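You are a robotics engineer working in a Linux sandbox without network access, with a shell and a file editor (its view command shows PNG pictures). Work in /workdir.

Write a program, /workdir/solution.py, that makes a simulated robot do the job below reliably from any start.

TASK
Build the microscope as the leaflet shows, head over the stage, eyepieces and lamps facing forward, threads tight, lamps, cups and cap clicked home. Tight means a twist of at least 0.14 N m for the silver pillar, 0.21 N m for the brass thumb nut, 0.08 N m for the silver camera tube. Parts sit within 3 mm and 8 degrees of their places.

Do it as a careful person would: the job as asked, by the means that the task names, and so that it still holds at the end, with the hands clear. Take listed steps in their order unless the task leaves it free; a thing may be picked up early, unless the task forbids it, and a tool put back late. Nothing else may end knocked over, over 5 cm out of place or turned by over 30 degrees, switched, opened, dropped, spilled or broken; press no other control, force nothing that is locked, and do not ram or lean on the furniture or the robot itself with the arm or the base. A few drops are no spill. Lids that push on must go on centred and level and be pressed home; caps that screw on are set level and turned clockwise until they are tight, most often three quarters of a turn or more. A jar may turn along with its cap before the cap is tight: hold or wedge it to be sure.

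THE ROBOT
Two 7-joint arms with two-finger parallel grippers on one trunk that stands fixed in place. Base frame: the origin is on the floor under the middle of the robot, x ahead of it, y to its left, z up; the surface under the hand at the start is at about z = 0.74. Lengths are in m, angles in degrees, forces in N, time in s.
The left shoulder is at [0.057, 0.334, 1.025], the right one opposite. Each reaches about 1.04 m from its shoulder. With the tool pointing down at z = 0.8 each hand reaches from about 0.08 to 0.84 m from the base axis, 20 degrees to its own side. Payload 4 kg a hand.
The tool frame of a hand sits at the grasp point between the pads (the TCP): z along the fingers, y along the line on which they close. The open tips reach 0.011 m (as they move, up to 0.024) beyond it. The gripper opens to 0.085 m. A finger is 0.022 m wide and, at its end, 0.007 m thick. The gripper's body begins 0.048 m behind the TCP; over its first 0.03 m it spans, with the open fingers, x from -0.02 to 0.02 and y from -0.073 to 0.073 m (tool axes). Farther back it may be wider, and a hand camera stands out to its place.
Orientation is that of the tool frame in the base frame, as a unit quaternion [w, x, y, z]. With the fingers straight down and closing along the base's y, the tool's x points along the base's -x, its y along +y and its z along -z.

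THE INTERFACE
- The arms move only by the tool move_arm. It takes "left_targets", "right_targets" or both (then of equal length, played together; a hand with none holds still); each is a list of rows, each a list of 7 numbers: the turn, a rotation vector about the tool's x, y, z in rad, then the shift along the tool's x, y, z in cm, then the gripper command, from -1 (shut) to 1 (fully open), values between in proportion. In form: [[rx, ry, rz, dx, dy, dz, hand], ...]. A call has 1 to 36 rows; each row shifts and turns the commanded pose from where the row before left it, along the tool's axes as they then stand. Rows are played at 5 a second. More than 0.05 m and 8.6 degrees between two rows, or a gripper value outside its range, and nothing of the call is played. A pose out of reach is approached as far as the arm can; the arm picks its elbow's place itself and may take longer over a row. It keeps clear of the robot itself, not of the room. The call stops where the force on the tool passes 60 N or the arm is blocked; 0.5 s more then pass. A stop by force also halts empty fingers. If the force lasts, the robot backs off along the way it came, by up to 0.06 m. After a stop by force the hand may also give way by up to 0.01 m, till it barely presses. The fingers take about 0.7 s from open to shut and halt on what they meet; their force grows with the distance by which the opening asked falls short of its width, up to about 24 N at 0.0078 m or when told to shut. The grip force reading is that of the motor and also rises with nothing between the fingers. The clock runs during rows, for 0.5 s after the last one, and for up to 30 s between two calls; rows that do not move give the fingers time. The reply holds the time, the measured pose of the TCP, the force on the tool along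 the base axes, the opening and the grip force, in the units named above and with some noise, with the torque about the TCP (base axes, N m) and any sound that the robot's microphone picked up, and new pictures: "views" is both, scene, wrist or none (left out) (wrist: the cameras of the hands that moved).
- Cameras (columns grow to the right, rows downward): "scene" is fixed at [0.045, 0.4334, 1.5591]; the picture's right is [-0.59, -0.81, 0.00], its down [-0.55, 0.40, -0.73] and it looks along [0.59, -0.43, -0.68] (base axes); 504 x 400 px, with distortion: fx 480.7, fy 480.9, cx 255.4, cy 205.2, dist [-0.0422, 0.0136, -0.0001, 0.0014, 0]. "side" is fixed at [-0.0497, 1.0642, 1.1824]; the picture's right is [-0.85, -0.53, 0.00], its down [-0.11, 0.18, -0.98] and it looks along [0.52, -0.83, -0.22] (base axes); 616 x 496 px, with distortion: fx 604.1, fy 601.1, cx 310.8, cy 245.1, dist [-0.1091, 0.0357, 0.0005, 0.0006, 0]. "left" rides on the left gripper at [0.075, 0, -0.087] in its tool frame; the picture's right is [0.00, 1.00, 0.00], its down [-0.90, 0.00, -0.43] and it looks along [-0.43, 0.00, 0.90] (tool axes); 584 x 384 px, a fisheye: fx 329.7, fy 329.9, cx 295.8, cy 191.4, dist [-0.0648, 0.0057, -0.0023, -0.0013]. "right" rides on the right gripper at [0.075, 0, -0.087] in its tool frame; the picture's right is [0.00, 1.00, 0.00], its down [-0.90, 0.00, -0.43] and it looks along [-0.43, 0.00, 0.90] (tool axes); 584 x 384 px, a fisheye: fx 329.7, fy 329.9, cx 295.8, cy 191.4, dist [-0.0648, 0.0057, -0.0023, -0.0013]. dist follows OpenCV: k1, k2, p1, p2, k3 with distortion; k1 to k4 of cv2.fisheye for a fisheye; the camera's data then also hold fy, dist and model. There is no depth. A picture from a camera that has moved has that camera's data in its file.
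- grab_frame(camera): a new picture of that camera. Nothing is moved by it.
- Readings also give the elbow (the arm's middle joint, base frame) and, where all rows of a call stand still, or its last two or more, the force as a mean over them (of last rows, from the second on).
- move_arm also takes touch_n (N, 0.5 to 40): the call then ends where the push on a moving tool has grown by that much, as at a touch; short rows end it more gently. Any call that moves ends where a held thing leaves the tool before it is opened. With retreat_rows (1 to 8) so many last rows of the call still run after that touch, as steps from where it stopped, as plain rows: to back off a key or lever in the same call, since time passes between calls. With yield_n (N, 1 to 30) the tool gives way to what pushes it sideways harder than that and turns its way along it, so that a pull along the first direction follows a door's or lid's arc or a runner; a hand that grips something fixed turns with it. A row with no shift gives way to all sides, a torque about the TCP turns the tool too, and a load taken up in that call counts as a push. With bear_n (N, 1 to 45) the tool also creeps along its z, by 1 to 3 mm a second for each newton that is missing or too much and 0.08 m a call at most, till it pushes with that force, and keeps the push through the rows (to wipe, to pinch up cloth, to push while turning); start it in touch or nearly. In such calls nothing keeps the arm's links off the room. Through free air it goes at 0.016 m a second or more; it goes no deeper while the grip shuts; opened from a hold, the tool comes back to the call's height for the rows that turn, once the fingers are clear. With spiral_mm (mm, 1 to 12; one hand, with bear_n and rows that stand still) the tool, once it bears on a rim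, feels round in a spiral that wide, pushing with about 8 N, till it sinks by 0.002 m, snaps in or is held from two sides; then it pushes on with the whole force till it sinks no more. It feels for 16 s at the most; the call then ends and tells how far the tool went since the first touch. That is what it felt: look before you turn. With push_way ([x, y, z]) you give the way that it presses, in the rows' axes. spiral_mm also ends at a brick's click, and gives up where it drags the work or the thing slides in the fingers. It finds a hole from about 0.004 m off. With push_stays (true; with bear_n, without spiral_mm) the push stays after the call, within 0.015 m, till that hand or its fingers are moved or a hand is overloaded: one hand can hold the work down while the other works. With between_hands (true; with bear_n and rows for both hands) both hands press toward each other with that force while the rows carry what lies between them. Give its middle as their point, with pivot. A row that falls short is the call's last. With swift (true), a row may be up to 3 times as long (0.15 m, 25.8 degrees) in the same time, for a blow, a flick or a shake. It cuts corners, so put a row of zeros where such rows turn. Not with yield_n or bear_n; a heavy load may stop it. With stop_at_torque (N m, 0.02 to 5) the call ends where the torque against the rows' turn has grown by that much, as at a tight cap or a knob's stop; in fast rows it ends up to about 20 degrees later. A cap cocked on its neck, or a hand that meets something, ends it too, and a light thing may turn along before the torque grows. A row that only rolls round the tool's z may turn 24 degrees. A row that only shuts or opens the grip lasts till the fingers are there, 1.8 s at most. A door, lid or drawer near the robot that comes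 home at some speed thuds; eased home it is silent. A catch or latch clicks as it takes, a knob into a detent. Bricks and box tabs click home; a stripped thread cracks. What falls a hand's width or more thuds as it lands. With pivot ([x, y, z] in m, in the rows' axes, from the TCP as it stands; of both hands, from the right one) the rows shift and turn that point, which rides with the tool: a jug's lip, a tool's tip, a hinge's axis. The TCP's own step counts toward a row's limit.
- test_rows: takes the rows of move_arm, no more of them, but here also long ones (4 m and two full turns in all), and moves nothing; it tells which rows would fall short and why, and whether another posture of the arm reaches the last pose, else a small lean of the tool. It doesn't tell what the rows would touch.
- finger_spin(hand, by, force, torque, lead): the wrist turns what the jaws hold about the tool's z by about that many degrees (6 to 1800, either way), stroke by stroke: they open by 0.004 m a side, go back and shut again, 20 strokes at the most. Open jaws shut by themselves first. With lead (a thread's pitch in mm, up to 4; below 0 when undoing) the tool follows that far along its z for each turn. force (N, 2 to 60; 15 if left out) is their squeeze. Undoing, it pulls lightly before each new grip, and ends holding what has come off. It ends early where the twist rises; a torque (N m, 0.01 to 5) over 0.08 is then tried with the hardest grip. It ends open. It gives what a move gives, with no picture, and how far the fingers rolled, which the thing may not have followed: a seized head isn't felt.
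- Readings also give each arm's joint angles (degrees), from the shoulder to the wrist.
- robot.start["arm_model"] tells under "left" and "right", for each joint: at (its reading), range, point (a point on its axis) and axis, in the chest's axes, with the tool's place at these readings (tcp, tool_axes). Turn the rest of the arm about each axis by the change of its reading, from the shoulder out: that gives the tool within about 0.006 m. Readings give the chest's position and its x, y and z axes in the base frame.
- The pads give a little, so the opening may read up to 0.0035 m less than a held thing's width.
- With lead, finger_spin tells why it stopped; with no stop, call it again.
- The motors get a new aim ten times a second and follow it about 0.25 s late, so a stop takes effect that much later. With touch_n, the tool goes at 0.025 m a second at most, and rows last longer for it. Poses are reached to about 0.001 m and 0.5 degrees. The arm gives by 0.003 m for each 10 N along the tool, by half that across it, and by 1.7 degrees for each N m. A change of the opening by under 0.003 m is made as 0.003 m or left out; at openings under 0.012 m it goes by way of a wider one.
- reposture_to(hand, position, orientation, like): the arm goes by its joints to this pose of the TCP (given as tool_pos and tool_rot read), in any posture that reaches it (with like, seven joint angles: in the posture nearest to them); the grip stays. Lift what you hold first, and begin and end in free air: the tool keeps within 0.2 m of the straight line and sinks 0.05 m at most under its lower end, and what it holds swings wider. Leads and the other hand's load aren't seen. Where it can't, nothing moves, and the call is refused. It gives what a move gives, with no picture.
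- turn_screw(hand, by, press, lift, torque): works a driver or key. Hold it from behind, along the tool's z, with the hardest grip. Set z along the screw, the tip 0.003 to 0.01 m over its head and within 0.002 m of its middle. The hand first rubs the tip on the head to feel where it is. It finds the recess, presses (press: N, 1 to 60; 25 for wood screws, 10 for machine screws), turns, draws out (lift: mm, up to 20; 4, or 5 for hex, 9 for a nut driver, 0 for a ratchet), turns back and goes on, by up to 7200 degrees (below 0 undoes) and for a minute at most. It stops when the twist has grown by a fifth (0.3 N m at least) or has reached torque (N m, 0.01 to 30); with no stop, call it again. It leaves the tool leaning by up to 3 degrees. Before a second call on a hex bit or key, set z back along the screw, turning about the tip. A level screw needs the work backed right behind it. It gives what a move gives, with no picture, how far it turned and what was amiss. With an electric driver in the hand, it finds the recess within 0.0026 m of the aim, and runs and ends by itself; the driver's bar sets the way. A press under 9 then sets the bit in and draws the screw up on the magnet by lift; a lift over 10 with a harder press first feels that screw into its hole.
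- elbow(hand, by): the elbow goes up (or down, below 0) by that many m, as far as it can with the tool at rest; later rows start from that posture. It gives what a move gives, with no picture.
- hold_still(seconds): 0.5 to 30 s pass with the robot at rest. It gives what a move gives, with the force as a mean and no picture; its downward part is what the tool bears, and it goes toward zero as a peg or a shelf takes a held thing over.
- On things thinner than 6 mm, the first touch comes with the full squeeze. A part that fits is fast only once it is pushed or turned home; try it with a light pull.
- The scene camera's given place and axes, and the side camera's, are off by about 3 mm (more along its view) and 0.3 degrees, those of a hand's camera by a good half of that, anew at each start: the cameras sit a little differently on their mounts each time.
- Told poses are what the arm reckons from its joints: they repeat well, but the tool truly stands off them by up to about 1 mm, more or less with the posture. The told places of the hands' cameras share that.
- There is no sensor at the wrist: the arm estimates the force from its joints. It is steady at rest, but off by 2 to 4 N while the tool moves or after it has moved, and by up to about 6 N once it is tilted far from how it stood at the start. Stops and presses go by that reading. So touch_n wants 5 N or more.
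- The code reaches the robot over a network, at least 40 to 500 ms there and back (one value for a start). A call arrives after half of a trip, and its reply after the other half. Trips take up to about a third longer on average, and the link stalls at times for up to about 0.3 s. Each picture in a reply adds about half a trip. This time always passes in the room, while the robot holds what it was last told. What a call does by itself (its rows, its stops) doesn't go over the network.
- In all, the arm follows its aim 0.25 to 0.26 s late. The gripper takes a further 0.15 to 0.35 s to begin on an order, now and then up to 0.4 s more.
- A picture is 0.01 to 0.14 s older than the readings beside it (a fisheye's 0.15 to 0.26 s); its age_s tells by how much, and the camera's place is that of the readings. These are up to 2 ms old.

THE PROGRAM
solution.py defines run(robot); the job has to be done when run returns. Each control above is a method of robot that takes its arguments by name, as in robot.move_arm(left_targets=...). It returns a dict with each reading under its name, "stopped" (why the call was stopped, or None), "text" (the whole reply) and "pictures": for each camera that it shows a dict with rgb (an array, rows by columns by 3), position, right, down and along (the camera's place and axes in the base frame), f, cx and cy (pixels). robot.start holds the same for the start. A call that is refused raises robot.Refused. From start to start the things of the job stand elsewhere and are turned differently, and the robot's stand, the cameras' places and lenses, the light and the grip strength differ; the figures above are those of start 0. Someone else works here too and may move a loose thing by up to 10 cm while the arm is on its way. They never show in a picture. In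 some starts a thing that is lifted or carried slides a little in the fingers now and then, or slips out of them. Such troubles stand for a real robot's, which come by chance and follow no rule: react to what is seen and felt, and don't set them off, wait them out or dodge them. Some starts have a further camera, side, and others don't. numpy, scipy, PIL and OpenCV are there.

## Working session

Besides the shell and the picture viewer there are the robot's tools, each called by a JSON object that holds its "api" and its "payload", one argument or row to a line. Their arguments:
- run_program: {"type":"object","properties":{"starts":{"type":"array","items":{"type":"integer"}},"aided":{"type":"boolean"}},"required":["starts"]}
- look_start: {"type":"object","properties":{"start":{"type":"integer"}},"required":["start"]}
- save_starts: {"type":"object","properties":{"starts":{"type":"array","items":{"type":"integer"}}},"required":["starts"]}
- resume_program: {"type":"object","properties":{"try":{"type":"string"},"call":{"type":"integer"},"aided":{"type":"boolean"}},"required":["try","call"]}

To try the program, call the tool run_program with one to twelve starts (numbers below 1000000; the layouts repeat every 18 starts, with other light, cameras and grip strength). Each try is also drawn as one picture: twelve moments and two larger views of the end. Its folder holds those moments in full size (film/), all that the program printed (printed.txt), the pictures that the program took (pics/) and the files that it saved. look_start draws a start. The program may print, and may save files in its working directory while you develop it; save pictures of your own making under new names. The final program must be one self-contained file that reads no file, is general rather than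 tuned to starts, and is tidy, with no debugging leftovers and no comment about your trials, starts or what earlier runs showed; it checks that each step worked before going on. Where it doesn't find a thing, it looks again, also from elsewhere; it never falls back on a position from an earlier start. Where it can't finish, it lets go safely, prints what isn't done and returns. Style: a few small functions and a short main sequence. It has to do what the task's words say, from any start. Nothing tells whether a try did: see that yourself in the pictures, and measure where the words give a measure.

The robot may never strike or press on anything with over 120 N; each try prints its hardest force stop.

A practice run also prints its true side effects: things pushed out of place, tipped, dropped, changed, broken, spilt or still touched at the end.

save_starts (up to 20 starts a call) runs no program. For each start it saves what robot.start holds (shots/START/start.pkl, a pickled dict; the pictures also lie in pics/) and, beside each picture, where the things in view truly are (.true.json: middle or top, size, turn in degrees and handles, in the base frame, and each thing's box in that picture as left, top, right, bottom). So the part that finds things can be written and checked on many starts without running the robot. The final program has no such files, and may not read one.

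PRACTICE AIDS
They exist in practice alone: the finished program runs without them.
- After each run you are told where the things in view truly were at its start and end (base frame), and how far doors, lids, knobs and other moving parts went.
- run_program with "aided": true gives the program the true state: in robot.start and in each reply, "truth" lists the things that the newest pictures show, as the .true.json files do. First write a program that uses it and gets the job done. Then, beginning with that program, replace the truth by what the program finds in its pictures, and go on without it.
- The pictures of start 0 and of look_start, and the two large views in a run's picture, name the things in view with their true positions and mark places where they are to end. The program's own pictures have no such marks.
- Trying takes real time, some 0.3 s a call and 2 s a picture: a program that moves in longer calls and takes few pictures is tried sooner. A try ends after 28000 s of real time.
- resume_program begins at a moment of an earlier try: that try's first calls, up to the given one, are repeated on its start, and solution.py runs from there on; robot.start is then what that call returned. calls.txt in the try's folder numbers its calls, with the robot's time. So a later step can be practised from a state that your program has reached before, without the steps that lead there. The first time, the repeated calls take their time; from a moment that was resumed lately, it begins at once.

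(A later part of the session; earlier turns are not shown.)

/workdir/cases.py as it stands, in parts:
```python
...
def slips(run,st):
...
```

```bash
cd /workdir && cat src/g_job.py
```

```text
# ---------------------------------------------------------------- handling a part

HOVER = 32  # mm; from here a part is lowered by touch, since it may have slid down in the fingers


def ease(arm, T, force=7.0, length=0.002):
    """Goes slowly toward a pose until something is touched; returns how far from it the hand ends."""
    arm.play(steps(arm.T, T, length), touch_n=force)
    return gap(arm.T, T)


def reach_for(bench, part, planner):
    """Brings an open hand before a part and makes sure that the part is there; returns the plan for it."""
    confirmed = []
    for _ in range(5):
        plan = planner()
        if plan is None:
            return None
        arm, pictures = plan.arm, []
        part.put(plan.start, part.parent)
        arm.opening = plan.grip.opening
        dbg(f"  plan {part.kind} {arm.side} cost {plan.cost:.1f} tilt {angle(-plan.grip.T[:3, 2], UP):.0f} z {(plan.start @ plan.grip.T)[:3, 2].round(2)} x {(plan.start @ plan.grip.T)[:3, 0].round(2)}")  # DBG
        for back in (2 * BACK, BACK):
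            stop = arm.within_reach(part.T @ plan.grip.T @ pose(z=-back))
            if back > BACK and np.isinf(rate(arm, bench.obstacles(arm), stop[None, None], OPEN)[0]):
                continue
            travel(bench, arm, stop)
            pictures.append(bench.look(arm))
            missing = sight(bench, pictures, part)
            if missing and missing not in confirmed:
                confirmed += [missing] * find_again(bench, missing)
                break
            if gap(part.T, plan.start) > 0.012:
                break
        else:
            return plan
    raise Trouble(f"the {part.kind} does not stay where it is seen")


def close_in(plan, part):
    """Brings the open fingers round a part; until that has proved right, its place is in doubt."""
    arm, tool, part.in_doubt = plan.arm, part.T @ plan.grip.T, True
    arm.go(tool @ pose(z=-BACK), 0.01)
    if ease(arm, tool, length=0.004) > 0.0025:
        raise Trouble(f"the {arm.side} hand met something on its way to the {part.kind}")
    arm.go(tool, exact=True)


def grasp(bench, part, planner):
    """Closes a hand on a part; returns the plan for it, or None if there is none."""
    plan = reach_for(bench, part, planner)
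    if plan is not None:
        close_in(plan, part)
        plan.arm.set_opening(0.0)
        dbg(f"   grasp w {plan.arm.width / MM:.1f} of {plan.grip.width / MM:.1f} F {plan.arm.force}")  # DBG
        if not -0.008 < plan.arm.width - plan.grip.width < 0.003:
            raise Trouble(f"the fingers did not close on the {part.kind} as they should")
        plan.arm.held_width, part.in_doubt = plan.arm.width, False
    return plan


def must(plan, what):
    if plan is None:
        raise Trouble(f"no hand can {what}")
    return plan


def release(arm):
    """Opens the fingers and draws the hand back."""
    arm.steadies, arm.held_width = False, 0.0
    arm.set_opening(min(arm.width + 0.016, OPEN) if arm.opening == 0 else arm.opening)
    arm.play(arm.within_reach(steps(arm.T, arm.T @ pose(z=-BACK), 0.012)))


def lift(plan, part, by=0.025 * UP):
    arm = plan.arm
    part.put(arm.T @ inv(plan.grip.T), arm)
    part.likely = [part.T]
    arm.go(shifted(arm.T, by), 0.005)
    dbg_drop(arm, part)  # DBG


def set_down(bench, part, T):
    arm = part.parent
    travel(bench, arm, arm.within_reach(shifted(T, HOVER * MM * UP) @ inv(part.place)))
    part.likely.append(T)
    if ease(arm, shifted(T, 0.016 * UP) @ inv(part.place), length=0.004) < 0.002:
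        ease(arm, shifted(T, -0.003 * UP) @ inv(part.place), 5.0)
    part.put(T, None)
    release(arm)
    if sight(bench, [bench.look(arm)], part):
        find_again(bench, part)


def free_spots(bench, part, rest, turns, keep_clear):
    """Poses for a part that rests in a given way on the table in front of the robot, with room all round."""
    scene = bench.scene(bench.riding(part))[1:] + list(keep_clear)
    scene += [solid for T in part.bad_spots for solid in placed(SHAPES[part.kind], T)]
    facing = yaw_of(bench.one("base").T) + np.array(turns)
    grid = itertools.product(np.arange(0.36, 0.7, 0.03), np.arange(-0.39, 0.4, 0.03), facing)
    spots, outline = flat_poses(np.array(list(grid))) @ rest, part_patches(part.kind).reshape(-1, 3)[::3]
    room = clearance(scene, np.array([apply(T, outline) for T in spots]), enough=0.07)
    side = 1 if part.kind in ("head", "focus arm") and part.T[1, 3] > -0.1 else -1
    wanted = [0.48, 0.2 * side]
    order = np.argsort(norm(spots[:, :2, 3] - wanted) - 4 * room + (room < 0.02))
    return np.concatenate([alike(part.kind, T) for T in spots[order[:5 * len(turns)]]])


def set_aside(bench, part, keep_clear=()):
    """Moves a part to a free spot where it is easy to take, and stands it up as far as one grip allows."""
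    def planner():
        grips = grips_for(part)
        for rest in resting_poses(part.kind):
            for turns in ([0], range(45, 360, 45))[:1 if part.kind in ROUND and abs(rest[2, 2]) > 0.99 else 2]:
                plan = plan_grip(bench, part, grips, free_spots(bench, part, rest, turns, keep_clear), 0.025 * UP)
                if plan is not None:
                    return plan

    dbg("set aside", part.kind)  # DBG
    plan = must(grasp(bench, part, planner), f"take the {part.kind} where it is")
    lift(plan, part)
    part.bad_spots.append(plan.goal)
    set_down(bench, part, plan.goal)
    part.bad_spots.pop()


# ---------------------------------------------------------------- the steps of the leaflet

@dataclass
class Seat:
    """Where a part belongs on its bearer, and how it gets there; lengths in mm."""
    part: Part
    bearer: Part
    place: np.ndarray
    depth: float  # over this length it slides in or on
    above: float = 0.0  # it is let go this high: to drop the rest, or to stand on the start of its thread
    drops: bool = False
    clicks: bool = False
    lead: float = 0.0
    twist: float = 0.0  # N m, with a margin over what counts as tight
    steady: bool = False  # the left hand holds the head meanwhile
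    turn: float = 0.0  # it goes on turned by so many degrees
    screwed: float = 0.0

    @property
    def rim(self):
        """So far short the part stays if it misses the way in."""
        return self.depth - self.above

    def pose(self, height=0.0, turn=0.0):
        return self.bearer.T @ self.place @ at(z=height, yaw=turn)

    def offset(self):
        """The part's pose as seen from its seat."""
        return inv(self.pose()) @ self.part.T

    def short(self):
        """How many mm the part is short of where it is to be let go."""
        return self.offset()[2, 3] / MM - self.above

    def tool(self, height):
        """The pose of the hand that holds the part so many mm over its seat."""
        return self.pose(height, self.turn) @ inv(self.part.place)


def leaflet(bench):
    """The leaflet's steps, in their order."""
    one, base, head = bench.one, bench.one("base"), bench.one("head")
    return [
        Seat(one("plate"), base, at(40, 0, 22), 2),
        *[Seat(clip, base, at(-8, 20 * s, 22), 13) for clip, s in zip(bench.all("clip"), BOTH)],
        Seat(one("pillar"), base, at(-75, 0, 30), 13, above=6, lead=1.5, twist=0.3),
        *[Seat(lamp, base, at(0, 66 * s, 22), 10, clicks=True) for lamp, s in zip(bench.all("lamp"), BOTH)],
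        Seat(one("sleeve"), base, at(-75, 0, 30), 178),
        Seat(one("ring"), base, at(-75, 0, 125), 83, above=18, drops=True),
        Seat(one("focus arm"), base, at(-75, 0, 129), 79, turn=20),  # the nut will drag it clockwise
        Seat(one("washer"), base, at(-75, 0, 179), 29, above=4.5, drops=True),
        Seat(one("nut"), base, at(-75, 0, 181.5), 27, above=7.5, lead=1.25, twist=0.33),
        Seat(one("cap"), base, at(-75, 0, 199), 9, clicks=True),
        Seat(head, one("focus arm"), at(115, 0, -28), 50),
        Seat(one("tube"), head, at(-11, 0, 118), 9, above=3.8, lead=1.0, twist=0.2, steady=True),
        Seat(one("camera"), head, at(-11, 0, 146.5), 20, steady=True),
        *[Seat(eyepiece, head, mouth @ at(z=-20), 20, steady=True)
          for eyepiece, mouth in zip(bench.all("eyepiece"), EYE_TUBES)],
        *[Seat(cup, head, mouth @ at(z=24), 6, clicks=True, steady=True)
          for cup, mouth in zip(bench.all("cup"), EYE_TUBES)],
    ]


def plan_step(bench, seat):
    """The best way to bring a step's part to its seat, if there is any."""
    part, T = seat.part, seat.pose(seat.above, seat.turn)
    return plan_grip(bench, part, grips_for(part), alike(part.kind, T), (seat.rim + 14) * MM * T[:3, 2])


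def plan_hold(bench):
    return plan_grip(bench, bench.one("head"), HEAD_HOLDS, arms=bench.arms[1:])


def workable(bench, B):
    """Whether the hands reach the top of the microscope if its base stands at B."""
    right, over_pillar = bench.arms[0], B @ at(-75, 0, 275) @ DOWN
    x, y, _ = over_pillar[:3, 3] - right.shoulder
    leaning = pose(*over_pillar[:3, 3], 180 + np.degrees(np.arctan2(y, x)), 14) @ DOWN
    by_right = np.array([leaning, B @ at(29, 0, 328) @ DOWN, *[B @ at(100, 32 * s, 300) @ DOWN for s in BOTH]])
    return (right.span(by_right) < SPAN).all() and min(arm.span(over_pillar) for arm in bench.arms) < SPAN


def draw_near(bench, slack=0.0):
    """Slides the base along itself toward the robot until the hands reach the top of the microscope."""
    base = bench.one("base")
    for _ in range(3):
        way = -np.sign(base.T[0, 0]) * base.T[:3, 0]
        far = next((d for d in np.arange(0, 0.25, 0.005) if workable(bench, shifted(base.T, d * way))), 0)
        if far <= slack:
            return
        dbg(f"draw near {far:.3f} from", base.T[:2, 3].round(3), f"{yaw_of(base.T):.1f}")  # DBG
        pull = (far + 0.012) * way
        track = [solid for share in (0, 0.5, 1) for solid in placed(SHAPES["base"][:1], shifted(base.T, share * pull))]
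        for part in bench.parts:
            if part.kind in KIT and clearance(track[1:], apply(part.T, part_patches(part.kind))).min() < 0.012:
                set_aside(bench, part, track)
        plan = grasp(bench, base, lambda: plan_grip(bench, base, GRIPS["base"], shifted(base.T, pull)[None]))
        arm = must(plan, "move the base").arm
        goal = shifted(arm.T, pull)
        arm.play([*steps(arm.T, goal, 0.005), goal])
        arm.play([arm.T @ inv(goal) @ arm.T])
        base.put(arm.T @ inv(plan.grip.T), None)
        release(arm)
        level = pose(*base.T[:2, 3], TABLE, yaw_of(base.T))
        best_of(bench, [bench.look(arm)], base, [level @ at(-75, yaw=turn) @ at(75) for turn in range(-6, 7, 3)])


def lay_out(bench, seats):
    """Thinks the job through, and moves the parts that no hand could take at their turn while there is room."""
    future, seats_then = copy.deepcopy((bench, seats), {id(bench.robot): bench.robot})
    left = future.arms[1]
    for seat, then in zip(seats, seats_then):
        hold = plan_hold(future) if then.steady and not left.steadies else None
        if hold:
            left.T, left.steadies = then.bearer.T @ hold.grip.T, True
            left.q = left.follow(left.rest_joints, glide(left.rest, left.T[None], np.linspace(0.1, 1, 12)))[0][0, -1]
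        if seat.part.kind in KIT and plan_step(future, then) is None:
            set_aside(bench, seat.part)
        then.part.put(then.pose(), then.bearer)


def take(bench, seat):
    """Picks up a step's part by a grip that also suits its seat; tells whether there was such a grip."""
    part = seat.part
    plan = grasp(bench, part, lambda: plan_step(bench, seat))
    if plan is not None:
        seat.turn = yaw_of(inv(seat.pose()) @ plan.goal)
        off_the_seat = (seat.pose(seat.depth + 14) - part.T)[:3, 3]
        lift(plan, part, off_the_seat if part.parent is seat.bearer else 0.025 * UP)
    return plan is not None


def feel_down(seat):
    """Lowers a held part toward its seat until it meets something; tells whether it is then well past the rim."""
    arm, axis = seat.part.parent, seat.pose()[:3, 2]
    ease(arm, shifted(arm.T, -axis * (seat.short() + 3 * (not seat.drops)) * MM), 6.0)
    dbg(f"   short {seat.short():.1f}", dbg_off(seat.pose(seat.above, seat.turn), seat.part.T))  # DBG
    return seat.short() < np.clip(seat.rim - 5, 3.5 if seat.clicks else 2, 12)


def spiral_in(seat):
    """Finds a deep seat by feeling round on its rim; tells whether that worked."""
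    arm, axis = seat.part.parent, seat.pose()[:3, 2]
    for width in (4, 6):
        arm.play([arm.T] * 5, bear_n=8, spiral_mm=width, push_way=[float(v) for v in -axis @ arm.T[:3, :3]])
        if feel_down(seat):
            return True
    return False


def hop_in(seat):
    """Finds a shallow seat without a sideways push: of many spots, it is where the part goes deepest."""
    def hop(spot):
        height = seat.short() + seat.depth + 2
        arm.play([shifted(arm.T, axis * (seat.rim + 2) * MM)] * 2 + [shifted(seat.tool(height), spot @ across)] * 2)
        return feel_down(seat)

    arm, axis = seat.part.parent, seat.pose()[:3, 2]
    across = np.array([np.cross(arm.T[:3, 1], axis), arm.T[:3, 1]]) * MM
    spots = np.array([(1.3 * (i + j % 2 / 2), 1.13 * j) for i in range(-9, 10) for j in range(-3, 4)])
    swing = 0.035 * gap(arm.T, seat.part.T) / MM  # a long part is off mostly by a swing between the fingers
    far = norm(spots / [np.hypot(1, swing), 1])
    spots, shorts = spots[np.argsort(far)[:(far < 3.2).sum()]], [seat.short()]
    for spot in spots[1:]:
        if hop(spot):
            return True
        shorts.append(seat.short())
        if min(shorts) < sorted(shorts)[-2] - seat.rim / 2:
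            if min(shorts) < shorts[-1]:
                hop(spots[np.argmin(shorts)])
            if seat.short() < min(shorts) + seat.rim / 4:
                return True
    return False


def press_home(seat, heard):
    """Pushes a held part on, a little at a time, until it clicks; then takes the load off."""
    arm, axis, start = seat.part.parent, seat.pose()[:3, 2], seat.short()
    for _ in range(12):
        if arm.clicks == heard and arm.force @ axis < 34 and seat.short() > start - 7:
            arm.play([shifted(arm.T, -0.00125 * k * axis) for k in (1, 2)])
            dbg(f"   press F {arm.force @ axis:.0f}", dbg_off(seat.pose(0, seat.turn), seat.part.T))  # DBG
    arm.play([shifted(arm.T, 0.0003 * max(arm.force @ axis, 0) * axis)])
    return arm.clicks > heard


def check(bench, pictures, part, heights=(0,)):
    """Makes sure from pictures that a part sits on its seat, and notes how it is turned there."""
    home, turns = part.place, [0] if part.kind in ROUND else range(-24, 25, 6)
    sight(bench, pictures, part)
    candidates = [part.parent.T @ home @ at(z=height, yaw=turn) for height in heights for turn in turns]
    agreement = best_of(bench, pictures, part, candidates, freedom((0.3, 0.3, 0.3), (0, 0, 3)))
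    off = inv(home) @ part.place
    if off[2, 3] > 0.003:
        part.built_in = False
        raise Trouble(f"the {part.kind} is stuck")
    part.place = home @ at(yaw=yaw_of(off))
    if agreement < PLAIN[part.kind] and not find_again(bench, part):
        raise Trouble(f"the {part.kind} is not on its seat")


def put_on(bench, seat):
    """Brings a held part over its seat, lets it down there and lets go."""
    part, arm, base = seat.part, seat.part.parent, seat.bearer.root()
    travel(bench, arm, arm.within_reach(seat.tool(seat.depth + HOVER)))
    if sight(bench, [bench.look(arm)], seat.bearer) is base:
        base.in_doubt = True
        raise Trouble("the base is not where it was")
    home, heard = seat.pose(seat.above * (not seat.drops), seat.turn), arm.clicks
    part.likely.append(home)
    if ease(arm, seat.tool(seat.depth + 14), length=0.004) < 0.002:
        arm.go(seat.tool(seat.depth + 13), exact=True)
    inside = feel_down(seat) or (hop_in if seat.rim < 15 else spiral_in)(seat)
    if not inside or seat.clicks and not press_home(seat, heard):
        arm.go(shifted(arm.T, home[:3, 2] * (seat.rim + 14) * MM), 0.005)
        raise Trouble(f"the {part.kind} does not go home")
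    height = (inv(home) @ part.T)[2, 3] / MM * (not seat.clicks)
    part.put(home, seat.bearer)
    part.built_in = True
    release(arm)
    check(bench, [bench.look(arm)], part, [0, height] if height > 4.5 else [0])
    dbg("  seated", dbg_off(seat.pose(), part.T))  # DBG


def steady(bench):
    """Has the left hand take hold of the head, bring it exactly over the stage, and keep it there."""
    head, arm = bench.one("head"), bench.arms[1]
    if not arm.steadies:
        must(grasp(bench, head, lambda: plan_hold(bench)), "hold the head")
        arm.steadies, ideal = True, bench.one("base").T @ OVER_THE_STAGE
        dbg("   steady", dbg_off(head.T, ideal))  # DBG
        arm.go(ideal @ inv(head.T) @ arm.T, 0.002)
        head.put(ideal, head.parent)


def let_go_of_head(bench):
    if bench.arms[1].steadies:
        release(bench.arms[1])


def tighten(bench, seat):
    """Screws a part down from above until a second try turns it no further."""
    part, whole_thread = seat.part, 360 * seat.above / seat.lead
    upright = [grip for grip in GRIPS[part.kind] if grip.T[2, 2] < -0.999]
    plan = must(reach_for(bench, part, lambda: plan_grip(bench, part, upright)), f"turn the {part.kind}")
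    arm = plan.arm
    close_in(plan, part)
    for _ in range(int(whole_thread / 720) + 5):
        reply = arm.call("finger_spin", hand=arm.side, by=720, force=30, torque=seat.twist, lead=seat.lead)
        dbg("   spin", reply["fingers rolled"], (reply["stopped"] or "")[:30], f"z {arm.T[2, 3] / MM:.1f}")  # DBG
        seat.screwed += reply["fingers rolled"]
        if reply["fingers rolled"] < 12 and "torque asked" in reply["text"] and seat.screwed > 0.4 * whole_thread:
            break
    else:
        raise Trouble(f"the {part.kind} does not screw down tight")
    part.put(seat.pose(), seat.bearer)
    arm.opening, part.in_doubt = arm.width, False
    release(arm)
    check(bench, [bench.look(arm)], part)


def swivel(bench, seat, turn):
    """Turns a part on its seat until it points so many degrees from forward."""
    part = seat.part
    grips = RING_HOLDS if part.kind == "focus arm" else GRIPS[part.kind]
    plan = grasp(bench, part, lambda: plan_grip(bench, part, grips, seat.pose(0, turn)[None]))
    arm = must(plan, f"turn the {part.kind}").arm
    part.put(seat.pose(0, turn), seat.bearer)
    arm.go(part.T @ plan.grip.T, 0.002, exact=True)
    release(arm)
    check(bench, [bench.look(arm)], part)
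    dbg("  aligned", part.kind, dbg_off(seat.pose(), part.T))  # DBG


def align(bench, seat, play=4.0):
    """Turns a clip or a lamp in its socket until it faces forward."""
    for _ in range(4):
        if abs(yaw_of(seat.offset())) < play:
            return
        swivel(bench, seat, 0)
    raise Trouble(f"the {seat.part.kind} does not face forward")


def centre_ring(bench, seat):
    """Swings the clamped focus arm over the stage: only clockwise, since the other way loosens the nut."""
    check(bench, close_look(bench, apply(seat.part.T, [0.08, 0, 0.02]), bench.arms), seat.part)
    for _ in range(4):
        if yaw_of(seat.offset()) < -1.2:
            swivel(bench, seat, 12)
            break
        if yaw_of(seat.offset()) < 0.7:
            return
        swivel(bench, seat, 0)
    raise Trouble("the focus arm is not clamped over the stage")


def build_in(bench, seats, seat):
    """One step of the leaflet, from wherever an earlier attempt has left it."""
    part = seat.part
    dbg("STEP", part.kind, dbg_times())  # DBG
    if not bench.one("pillar").built_in:
        draw_near(bench, 0.005)
    if part.parent is None and gap(part.T, seat.pose(seat.above)) < 0.003 + seat.above * MM:
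        part.put(seat.pose(seat.above * (not seat.drops), yaw_of(seat.offset())), seat.bearer)
        part.built_in = not seat.clicks
    for _ in range(4):
        if seat.steady:
            steady(bench)
        if part.built_in:
            break
        if take(bench, seat):
            put_on(bench, seat)
        else:
            let_go_of_head(bench)
            set_aside(bench, part)
    if not part.built_in:
        raise Trouble(f"no hand can bring the {part.kind} to its place")
    if seat.lead:
        tighten(bench, seat)
    if part.kind in ("clip", "lamp"):
        align(bench, seat)
    if part.kind == "nut":
        centre_ring(bench, next(seat for seat in seats if seat.part.kind == "focus arm"))


def inspect(bench, seats):
    """Looks the microscope over from several sides, and puts right what has been turned or pushed out of line."""
    base, head = bench.one("base"), bench.one("head")
    for _ in range(3):
        let_go_of_head(bench)
        pictures = look_around(bench, apply(base.T, [0.02, 0, 0.11]))
        for _ in range(2):
            sight(bench, pictures, head)
        off = inv(base.T @ OVER_THE_STAGE) @ head.T
        dbg("head", dbg_off(np.eye(4), off), len(pictures), dbg_times())  # DBG
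        if norm(off[:2, 3]) < 0.002 and abs(yaw_of(off)) < 4:
            break
        steady(bench)
    else:
        raise Trouble("the head does not stay over the stage")
    for seat in seats:
        if seat.part.kind == "lamp":
            check(bench, pictures, seat.part)
            align(bench, seat, 6.5)


# ---------------------------------------------------------------- the job

def empty_hands(bench):
    """Puts what a hand still holds back where it came from, and lets go of all else."""
    for arm in bench.arms:
        arm.call("hold_still", seconds=1)
        held = next((part for part in bench.parts if part.parent is arm), None)
        if held and not arm.has_lost_hold():
            set_down(bench, held, held.likely[0])
        else:
            if held:
                held.put(pose(*held.T[:2, 3], TABLE), None)
                held.in_doubt = True
            release(arm)


def insist(bench, action, *arguments):
    """Tries an action several times; after a mishap it empties the hands and looks for what may have moved."""
    for attempt in range(6):
        try:
            if attempt:
                empty_hands(bench)
                for part in bench.parts:
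                    if part.in_doubt:
                        find_again(bench, part)
            return action(bench, *arguments)
        except Trouble as trouble:
            dbg("TROUBLE", trouble)  # DBG
            if attempt == 5:
                raise


def withdraw(bench):
    for arm in bench.arms:
        travel(bench, arm, arm.rest)


def run(robot):
    bench, to_do = Bench(robot), ["finding the parts"]
    try:
        insist(bench, survey)
        seats = leaflet(bench)
        to_do = [f"fitting the {seat.part.kind}" for seat in seats] + ["the last check"]
        insist(bench, draw_near)
        dbg("SURVEYED", dbg_times())  # DBG
        if dbg_rescue(bench, seats): return dbg_save(bench)  # DBG
        insist(bench, lay_out, seats)
        for seat in seats:
            insist(bench, build_in, seats, seat)
            to_do.pop(0)
        insist(bench, inspect, seats)
        dbg("DONE", dbg_times())  # DBG
        print("The microscope is built.")
    except Trouble as trouble:
        print(f"Stopped, because {trouble}. Not done: {', '.join(to_do)}.")
        with contextlib.suppress(Trouble):
            empty_hands(bench)
    except Exception:  # DBG
        dbg(traceback.format_exc()); print(traceback.format_exc()[-100:])  # DBG
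    with contextlib.suppress(Trouble):
        insist(bench, withdraw)
    dbg_save(bench)  # DBG
```

```bash
cd /workdir && nproc && free -g | head -2 && cat t40.py && cat cases.py && cat par.sh && cat lg.sh && cat sm.py && ls
```

```text
2
               total        used        free      shared  buff/cache   available
Mem:               3           0           3           0           0           3
from cases import *
ims=[]
def show(kind,R,t):
    out=[]; kept=[]
    for r,T in R:
        if all(gap(T,U)>0.006 or angle(T[:3,2],U[:3,2])>12 for U in kept): kept.append(T); out.append(f"{r:.2f} {err(kind,T,t)} ({DBG['why'][T.tobytes()]})")
    return ' ; '.join(out[:2])
for src in sys.argv[1:]:
    run,st=map(int,src.split(':')[:2]); L,S=slips(run,st)
    for kind,I in S:
        if src.count(':')>1 and kind not in src.split(':')[2].split(','): continue
        b,part,pics,t,origin=setup(run,st,L,kind,I); last=part.T; t0=time.process_time()
        R=Evidence(b,pics[:3],part).ranking([last,origin],last[:2,3]+[[-.17],[.17]]); part.put(R[0][1],None); c=part.middle()
        if t and norm(t['centre']-c)>0.04: c=np.array(t['centre'])
        P=sorted([p for p in pics[3:] if p.shows([c])[0]],key=lambda p:norm(p.eye-c)+angle(c-p.eye,p.T[:3,2])/300)[:3] or pics[:3]
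        E=Evidence(b,P,part); R2=E.ranking([T for T in (last,origin) if gap(T,R[0][1])<.02],(c if part.tilt()>30 or t else part.T[:3,3])[:2]+[[-.05],[.05]],[R[0][1]]); T=R2[0][1]
        print(st,I[0],kind,f'| {R[0][0]:.2f}',err(kind,R[0][1],t),'||',show(kind,R2,t),f'{time.process_time()-t0:.0f}s',flush=True)
        part.put(T,None); c=part.middle(); p=min(P,key=lambda p:-p.shows(apply(T,E.outline)).mean()+norm(p.eye-c))
        im=cv2.resize(overlay(p,[part],b.scene([part]),k=3,crop=(c,max(30,1.1*330*norm(E.outline-E.outline.mean(0)).max()/norm(p.eye-c))),raw=p.raw),(200,200),interpolation=cv2.INTER_AREA); cv2.putText(im,f'{st} {kind} {I[0]}',(3,14),0,.5,(0,255,255)); ims.append(im)
pickle.dump(ims,open(f'v/ims_{sys.argv[1].split(":")[1]}.pkl','wb'))
import dev; from dev import *
def slips(run,st):
    lines=open(f'runs/{run:03d}_start{st}/log.txt').read().split('\n'); L=looks_of(run,st); out=[]; kind=None
    for n,l in enumerate(lines):
        m=re.search(r'plan (.*?) (left|right) cost',l)
        if m: kind=m[1]
        if 'TROUBLE a part slipped' in l and kind!='base':
            t=int(l.split()[0]); t1=next((int(x.split()[0]) for x in lines[n+1:] if re.search('grasp w|RESCUE |LOST',x)),1e9)
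            I=[i for i,x in enumerate(L) if t<x['clock']<t1+1]
            if len(I)>=3: out.append((kind,I))
    return L,out
def setup(run,st,L,kind,I):
    b,A=bench_of(st,L[I[0]]); before=L[I[0]-1]
    k=min((j for j,p in enumerate(b.parts) if p.kind==kind),key=lambda j:norm(before['parts'][j][1][:3,3]-before['T'][:3,3])); part=b.parts[k]
    for a in b.arms: a.mount=next(L[i]['mount'] for i in range(I[0],-1,-1) if L[i]['side']==a.side)
    pics=[picture_of(b,L[i]) for i in I]; mid=bounds_mid(kind)
    others=[apply(p.T,mid) for p in b.all(kind) if p is not part]
    tr=[t for i in I for t in L[i]['truth'] or [] if DBG_NAMES.get(t['name'])==kind and all(norm(t['centre']-o)>0.006 for o in others)]
    return b,part,pics,(tr[-1] if tr else None),before['parts'][k][1]
def bounds_mid(kind):
    pts=skin(SHAPES[kind],0.003); return (pts.min(0)+pts.max(0))/2
def err(kind,T,t):
    if t is None: return f'tilt {angle(T[:3,2],UP):.0f} at {(T[:3,3]/MM).round()}'
    return f"d {norm(t['centre']-apply(T,bounds_mid(kind)))/MM:.0f} tilt {angle(T[:3,2],UP):.0f}/{t.get('tilt',0)}"
#!/bin/bash
export OMP_NUM_THREADS=1 OPENBLAS_NUM_THREADS=1
python3 $1 $2 > v/o1.txt 2>&1 & python3 $1 $3 > v/o2.txt 2>&1; wait; cat v/o1.txt v/o2.txt
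#!/bin/bash
# lg.sh RUN START [from-regex]
f=/workdir/runs/$(printf %03d $1)_start$2/log.txt
grep -v -E '^\s+(File|~|\^)|Traceback' $f | sed -n "/${3:-draw near}/,\$p" | sed 's/  */ /g; s/\[ /[/g; s/ \]/]/g; s/-0\.0 /0 /g; s/ 0\.0/ 0/g' | cut -c1-170
import sys,glob,re
# sm.py RUN [starts] : anomalies only
run=int(sys.argv[1]); dirs=[f'runs/{run:03d}_start{s}' for s in sys.argv[2:]] or sorted(glob.glob(f'runs/{run:03d}_start*'))
def num(s): return [float(x) for x in re.findall(r'-?\d+\.?\d*',s)]
for d in dirs:
    print('==',d.split('start')[1]); step=''; out=[]; nfind=0
    for l in open(d+'/log.txt'):
        l=re.sub(r'\(wall.*','',l)
        l=re.sub(r'\s+',' ',l.strip()).replace('[ ','[').replace(' ]',']').replace('-0.0','0').replace(' 0.0 ',' 0 '); t,_,r=l.partition(' ')
        if r.startswith('STEP'): step=r[5:].split(' (')[0]; continue
        keep=r.startswith(('TROUBLE','SLID','find_again','set aside','DONE','DROP','RESCUE','LOST','SURVEYED','draw near','aligned','head ')) and not r.startswith('head [') or 'Error' in l
        if r.startswith('TRUTH'): keep=True; r=r[5:]
        if r.startswith('!') and 'hardest' not in r[:14] and 'since the first' not in r and 'snap' not in r and 'touch' not in r and 'torque asked' not in r and 'spiral' not in r and 'bore on' not in r and 'felt' not in r: keep=True
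        if r.startswith('way') and num(r)[0]>1.6: keep=True
        if r.startswith(('seated','tight')):
            v=num(r); keep=max(abs(v[0]),abs(v[1]))>1.5 or (abs(v[2])>2.2 and not(r.startswith('seated') and step in('pillar','nut','tube')))
        if r.startswith('sight'):
            v=num(r.split(']')[1]); keep=v[1]<0.2 or v[0]<0.3; r=r.split(' :')[0]
        if nfind and re.match(r'[a-z ]+ \[.*tilt',r): keep=True
        nfind+=r.startswith('find_again')
        if keep:
            s=f'{step}: {r[:110]}'
            if out and out[-1][1]==s: out[-1][2]+=1
            else: out.append([t,s,1])
    for t,s,n in out[:int(__import__("os").environ.get("N",28))]: print(t,s,f'x{n}'*(n>1))
build.sh
cases.py
dev.py
e1.py
e10.py
e11.py
e12.py
e13.py
e2.py
e3.py
e4.py
e5.py
e6.py
e7.py
e8.py
e9.py
ed.py
fake.py
fitted.pkl
geo.py
lg.sh
lib0.py
lib1.py
meas.py
mk.sh
mont.py
old_geom.py
par.sh
pics
rs.py
runs
shots
sm.py
solution.py
src
src_026
src_027
st.py
start0
t1.py
t10.py
t11.py
t12.py
t13.py
t14.py
t15.py
t16.py
t17.py
t18.py
t19.py
t2.py
t20.py
t21.py
t22.py
t23.py
t24.py
t25.py
t26.py
t27.py
t3.py
t30.py
t31.py
t32.py
t33.py
t34.py
t35.py
t36.py
t37.py
t38.py
t39.py
t4.py
t40.py
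t5.py
t6.py
t7.py
t8.py
t9.py
v
vw.py
```

```bash
cd /workdir; cat fake.py
```

```text
# kinematic dry run: fake.py SOURCE...   (SOURCE = layout number with v/found, or run:start)
import dev; from dev import *
G=dev.__dict__
class Robot:
    class Refused(Exception): pass
    def __init__(s,st):
        s.start=geo.start(st%18); s.arms={k:Arm(s,k) for k in('left','right')}; s.cmd={k:a.T for k,a in s.arms.items()}; s.hold={k:0 for k in s.arms}; s.clock=0; s.click=False; s.spun=0; s.calls=0
    def reply(s,text='',**k):
        r=dict(clock=s.clock,text=text,stopped=None,**k); s.calls+=1
        for n,a in s.arms.items():
            x,y,z,w=Rotation.from_matrix(a.T[:3,:3]).as_quat()
            r.update({n+'_tool_rot':[w,x,y,z],n+'_tool_pos':a.T[:3,3],n+'_joint angles':np.degrees(a.q),n+'_gripper_width':a.width,n+'_contact_force':[0,0,0]})
        return r
    def move_arm(s,left_targets=None,right_targets=None,**o):
        n='left' if left_targets else 'right'; a=s.arms[n]; rows=np.array(left_targets or right_targets); P=[]
        assert norm(rows[:,:3]).max()<np.radians(8.6) and norm(rows[:,3:6]).max()<5,rows
        for r in rows: s.cmd[n]=s.cmd[n]@nudge(np.r_[r[3:6]/100,r[:3]]); P.append(s.cmd[n])
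        q,j,strain=(v[0] for v in a.follow(a.q,np.array(P)[None],elbow_up=False)); a.q=q[-1]; a.T=s.cmd[n]; s.clock+=len(rows)/5+.7
        if strain.max()>2.5: G['dbg'](f'   STRAIN {n} {strain.max():.1f}',np.degrees(q[strain.argmax()]).round())
        if (j[:,3,1]<s.bench.wall+0.07).any(): G['dbg'](f'   ELBOW {j[:,3,1].min():.2f} wall {s.bench.wall:.2f}')
        want=(rows[-1,6]+1)/2*OPEN; a.width=max(want,s.hold[n]) if want==0 else want
        if want: s.hold[n]=0
        t='heard: snap' if s.click else ''; s.click=False
        return s.reply(t)
    def elbow(s,hand,by):
        a=s.arms[hand]; a.q=a.follow(a.q,np.array([[a.T]*12]))[0][0,-1]; s.clock+=2; return s.reply()
    def hold_still(s,seconds): return s.reply()
    def finger_spin(s,**k):
        s.spun+=1; s.clock+=60; return s.reply('torque asked',**{'fingers rolled':0 if s.spun%4==0 else 720})
def layout(src):
    if ':' in src:
        run,st=map(int,src.split(':')); L=pickle.load(open(f'runs/{run:03d}_start{st}/looks.pkl','rb')); l=L[16]; P=[Part(k,T) for k,T,_,_ in l['parts']]
        for p,(k,T,par,_) in zip(P,l['parts']):
            if par is not None: p.put(T,P[par])
        return st,P
    st=int(src); P=[Part(k,T) for k,T in pickle.load(open(f'v/found{st}.pkl','rb'))[1]]; one=lambda k:next(p for p in P if p.kind==k)
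    if not 0.82<one('leaflet').T[0,3]<0.86: one('leaflet').put(pose(0.845,one('base').T[1,3],TABLE),None)
    for p in P:
        if p.kind in('plate','ring','washer','clip','lamp'): p.put(p.T,one('tray'))
        if p.kind=='pillar': p.put(p.T,one('foot'))
    return st,P
real={k:G[k] for k in('close_in','press_home','tighten','build_in','travel')}
def dry(src,before=None,verbose=False):
    st,P=layout(src); R=Robot(st); out=[]; t0=time.process_time(); step=['']
    def dbg_(*a):
        s=' '.join(map(str,a)).strip()
        if s.startswith('STEP'): step[0]=s.split(' (')[0][5:]
        if verbose: print(s)
        if s.startswith(('TROUBLE','set aside','STRAIN','ELBOW','Traceback')) or s.startswith('way') and float(s.split()[3])>2.1: out.append(f'{step[0]}: {s[-400:]}')
    def survey_(b):
        b.parts=P; b.wall=min([b.wall]+[p.T[1,3]-0.13 for p in P]); b.one('base').built_in=True; R.bench=b
    def close_in_(plan,part): real['close_in'](plan,part); R.hold[plan.arm.side]=plan.grip.width
    def press_(seat,heard): R.click=True; return real['press_home'](seat,heard)
    def build_(b,seats,seat):
        if before: before(b,seat)
        real['build_in'](b,seats,seat)
    def best_(b,pics,part,c,play=None): return 1.0
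    G.update(dbg=dbg_,survey=survey_,close_in=close_in_,press_home=press_,build_in=build_,sight=lambda *a:None,fit=lambda *a,**k:1.0,follow_slide=lambda *a:None,best_of=best_,dbg_save=lambda b:None,find_again=lambda b,p:setattr(p,'in_doubt',False) or True,print=lambda *a:out.append(a[0][:150]))
    Bench.look=lambda s,a:None
    G['run'](R); del G['print']
    o=[]
    for s in out:
        if s not in o: o.append(s)
    print(f'== {src} clock {R.clock:.0f} calls {R.calls} cpu {time.process_time()-t0:.0f} |',' | '.join(o),flush=True); return R
if __name__=='__main__':
    for s in sys.argv[1:]: dry(s,verbose=bool(__import__('os').environ.get('V')))
```

```bash
cd /workdir && cat dev.py | head -60; python3 - <<'E'
import glob,re
from cases import *
for d in sorted(glob.glob('runs/02[4-7]_start*')):
    run,st=map(int,re.findall(r'\d+',d))
    try: L,S=slips(run,st)
    except Exception as e: print(d,'x'); continue
    if S: print(run,st,[(k,I[0],len(I)) for k,I in S])
E
```

```text
import re,pickle,time,types,glob,sys,geo
exec(''.join(open(f).read() for f in sorted(glob.glob('/workdir/src/[0a-z]_*.py'))))
def dbg(*a): print(*a)
np.set_printoptions(precision=2,suppress=True,linewidth=220)
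NAMES={'microscope base':'base','black stage plate':'plate','stage clip':'clip','blue spacer sleeve':'sleeve','red thrust ring':'ring','focus arm':'focus arm','steel washer':'washer','microscope head':'head','green eyepiece camera':'camera','eyepiece':'eyepiece','spot lamp':'lamp','silver pillar':'pillar','brass thumb nut':'nut'}
STARTS=[0,1,2,3,5,6,7,8,10,12,14,16]
def truth_parts(truth):
    out=[]
    for t in truth:
        k=NAMES.get(t['name'])
        if k in (None,'plate','clip','washer','lamp'): continue
        T=pose(*t['centre'][:2],TABLE,t['yaw']-90)
        if k=='ring':
            tray=Part('tray',T); out+=[tray]+[Part(n,T@p,tray) for n,p in ON_TRAY]
        elif k=='pillar': foot=Part('foot',T); out+=[foot,Part(k,T@at(z=8),foot)]
        else: out.append(Part(k,T@at({'focus arm':-64.5,'head':-8}.get(k,0))))
    return out
def dataset(st,use_tool=False):
    log=pickle.load(open(f'/workdir/runs/019_start{st}/log.pkl','rb')); R=types.SimpleNamespace(start=geo.start(st))
    arms={s:Arm(R,s) for s in ('left','right')}; pics=[]
    for l in log:
        A=arms[l['side']]; O=arms['left' if l['side']=='right' else 'right']
        A.T,A.q=l['T'],l['q']; O.T,O.q=O.rest,O.rest_joints
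        p=Picture(l['pic'],A,placed(hand_shape(OPEN),A.T)+O.body()); p.raw=l['pic']['rgb']
        if use_tool: p.told=A.T@LENS_PLACE
        pics.append(p)
    import json
    truth=json.load(open(f'/workdir/shots/{st}/pics/000_scene.true.json'))['things']
    for l in log:
        for t in l['truth']:
            if not any(t['name']==u['name'] and norm(np.subtract(t['centre'],u['centre']))<0.005 for u in truth): truth.append(t)
    return arms,pics,truth_parts(truth)
def overlay(p,parts,around=None,k=2,crop=None,raw=None):
    im=np.nan_to_num(p.rgb,nan=0) if raw is None else raw
    im=cv2.resize((255*(im/255.)**0.7).astype(np.uint8)[:,:,::-1],None,fx=k,fy=k,interpolation=cv2.INTER_CUBIC)
    scene=(around or TABLE_TOP)+[s for q in parts for s in q.scene()]
    for q in parts:
        e=Edges(p,q,scene,3); o,m=e.match(np.zeros(len(e.points)),0.8)
        for uv,mm in zip(p.project(e.points),m):
            u,v=np.round((uv+.5)*k-.5).astype(int); cv2.circle(im,(int(u),int(v)),1 if k>2 else 0,(0,255,0) if mm>0.5 else (0,255,255) if mm>0.2 else (0,0,255),-1)
    if crop is not None:
        c,r=crop; u,v=np.round(p.project(np.array([c]))[0]*k).astype(int); r=int(r*k); im=cv2.copyMakeBorder(im,r,r,r,r,0); u=np.clip(u,0,584*k); v=np.clip(v,0,384*k); im=im[v:v+2*r,u:u+2*r]
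    return im
def sheet(ims,cols,out='v/a.png'):
    ims=list(ims)
    while len(ims)%cols: ims.append(ims[0]*0)
    cv2.imwrite(out,np.vstack([np.hstack(ims[i:i+cols]) for i in range(0,len(ims),cols)]))
class Fake: Refused=KeyError
def looks_of(run,st):
    d=f'/workdir/runs/{run:03d}_start{st}'; L=pickle.load(open(d+'/looks.pkl','rb'))
    fs=[f for f in sorted(glob.glob(d+'/pics/*.png'),key=lambda f:int(f.split('/')[-1].split('_')[0])) if '/000_' not in f and 'scene' not in f.split('/')[-1]]
    assert len(fs)==len(L),(len(fs),len(L))
    for l,f in zip(L,fs): l['file']=f
    return L
def bench_of(st,l):
    R=Fake(); R.start=geo.start(st%18); b=Bench(R); arms={a.side:a for a in b.arms}
    A=arms[l['side']]; O=b.other(A); A.T,A.q,A.width,A.mount=l['T'],l['q'],l['width'],l['mount']; O.T,O.q,O.width=l['oT'],l['oq'],l['owidth']
    b.parts=[Part(k,T) for k,T,_,_ in l['parts']]
    for p,(k,T,par,built) in zip(b.parts,l['parts']):
        p.built_in=built
runs/024_start8 x
25 104 [('focus arm', 74, 6), ('head', 104, 6)]
26 105 [('washer', 81, 9)]
26 107 [('nut', 81, 9)]
27 109 [('tube', 31, 9), ('cap', 45, 8), ('lamp', 140, 18)]
27 111 [('tube', 21, 20), ('cup', 50, 7), ('focus arm', 80, 9), ('pillar', 94, 23), ('camera', 126, 9), ('nut', 193, 8), ('lamp', 206, 6)]
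27 114 [('head', 22, 9)]
27 116 [('ring', 19, 6), ('clip', 28, 6), ('tube', 37, 9), ('camera', 56, 9), ('eyepiece', 70, 5), ('pillar', 78, 29), ('focus arm', 134, 9), ('lamp', 148, 5), ('head', 156, 9)]
27 118 [('lamp', 68, 9), ('lamp', 112, 9)]
```

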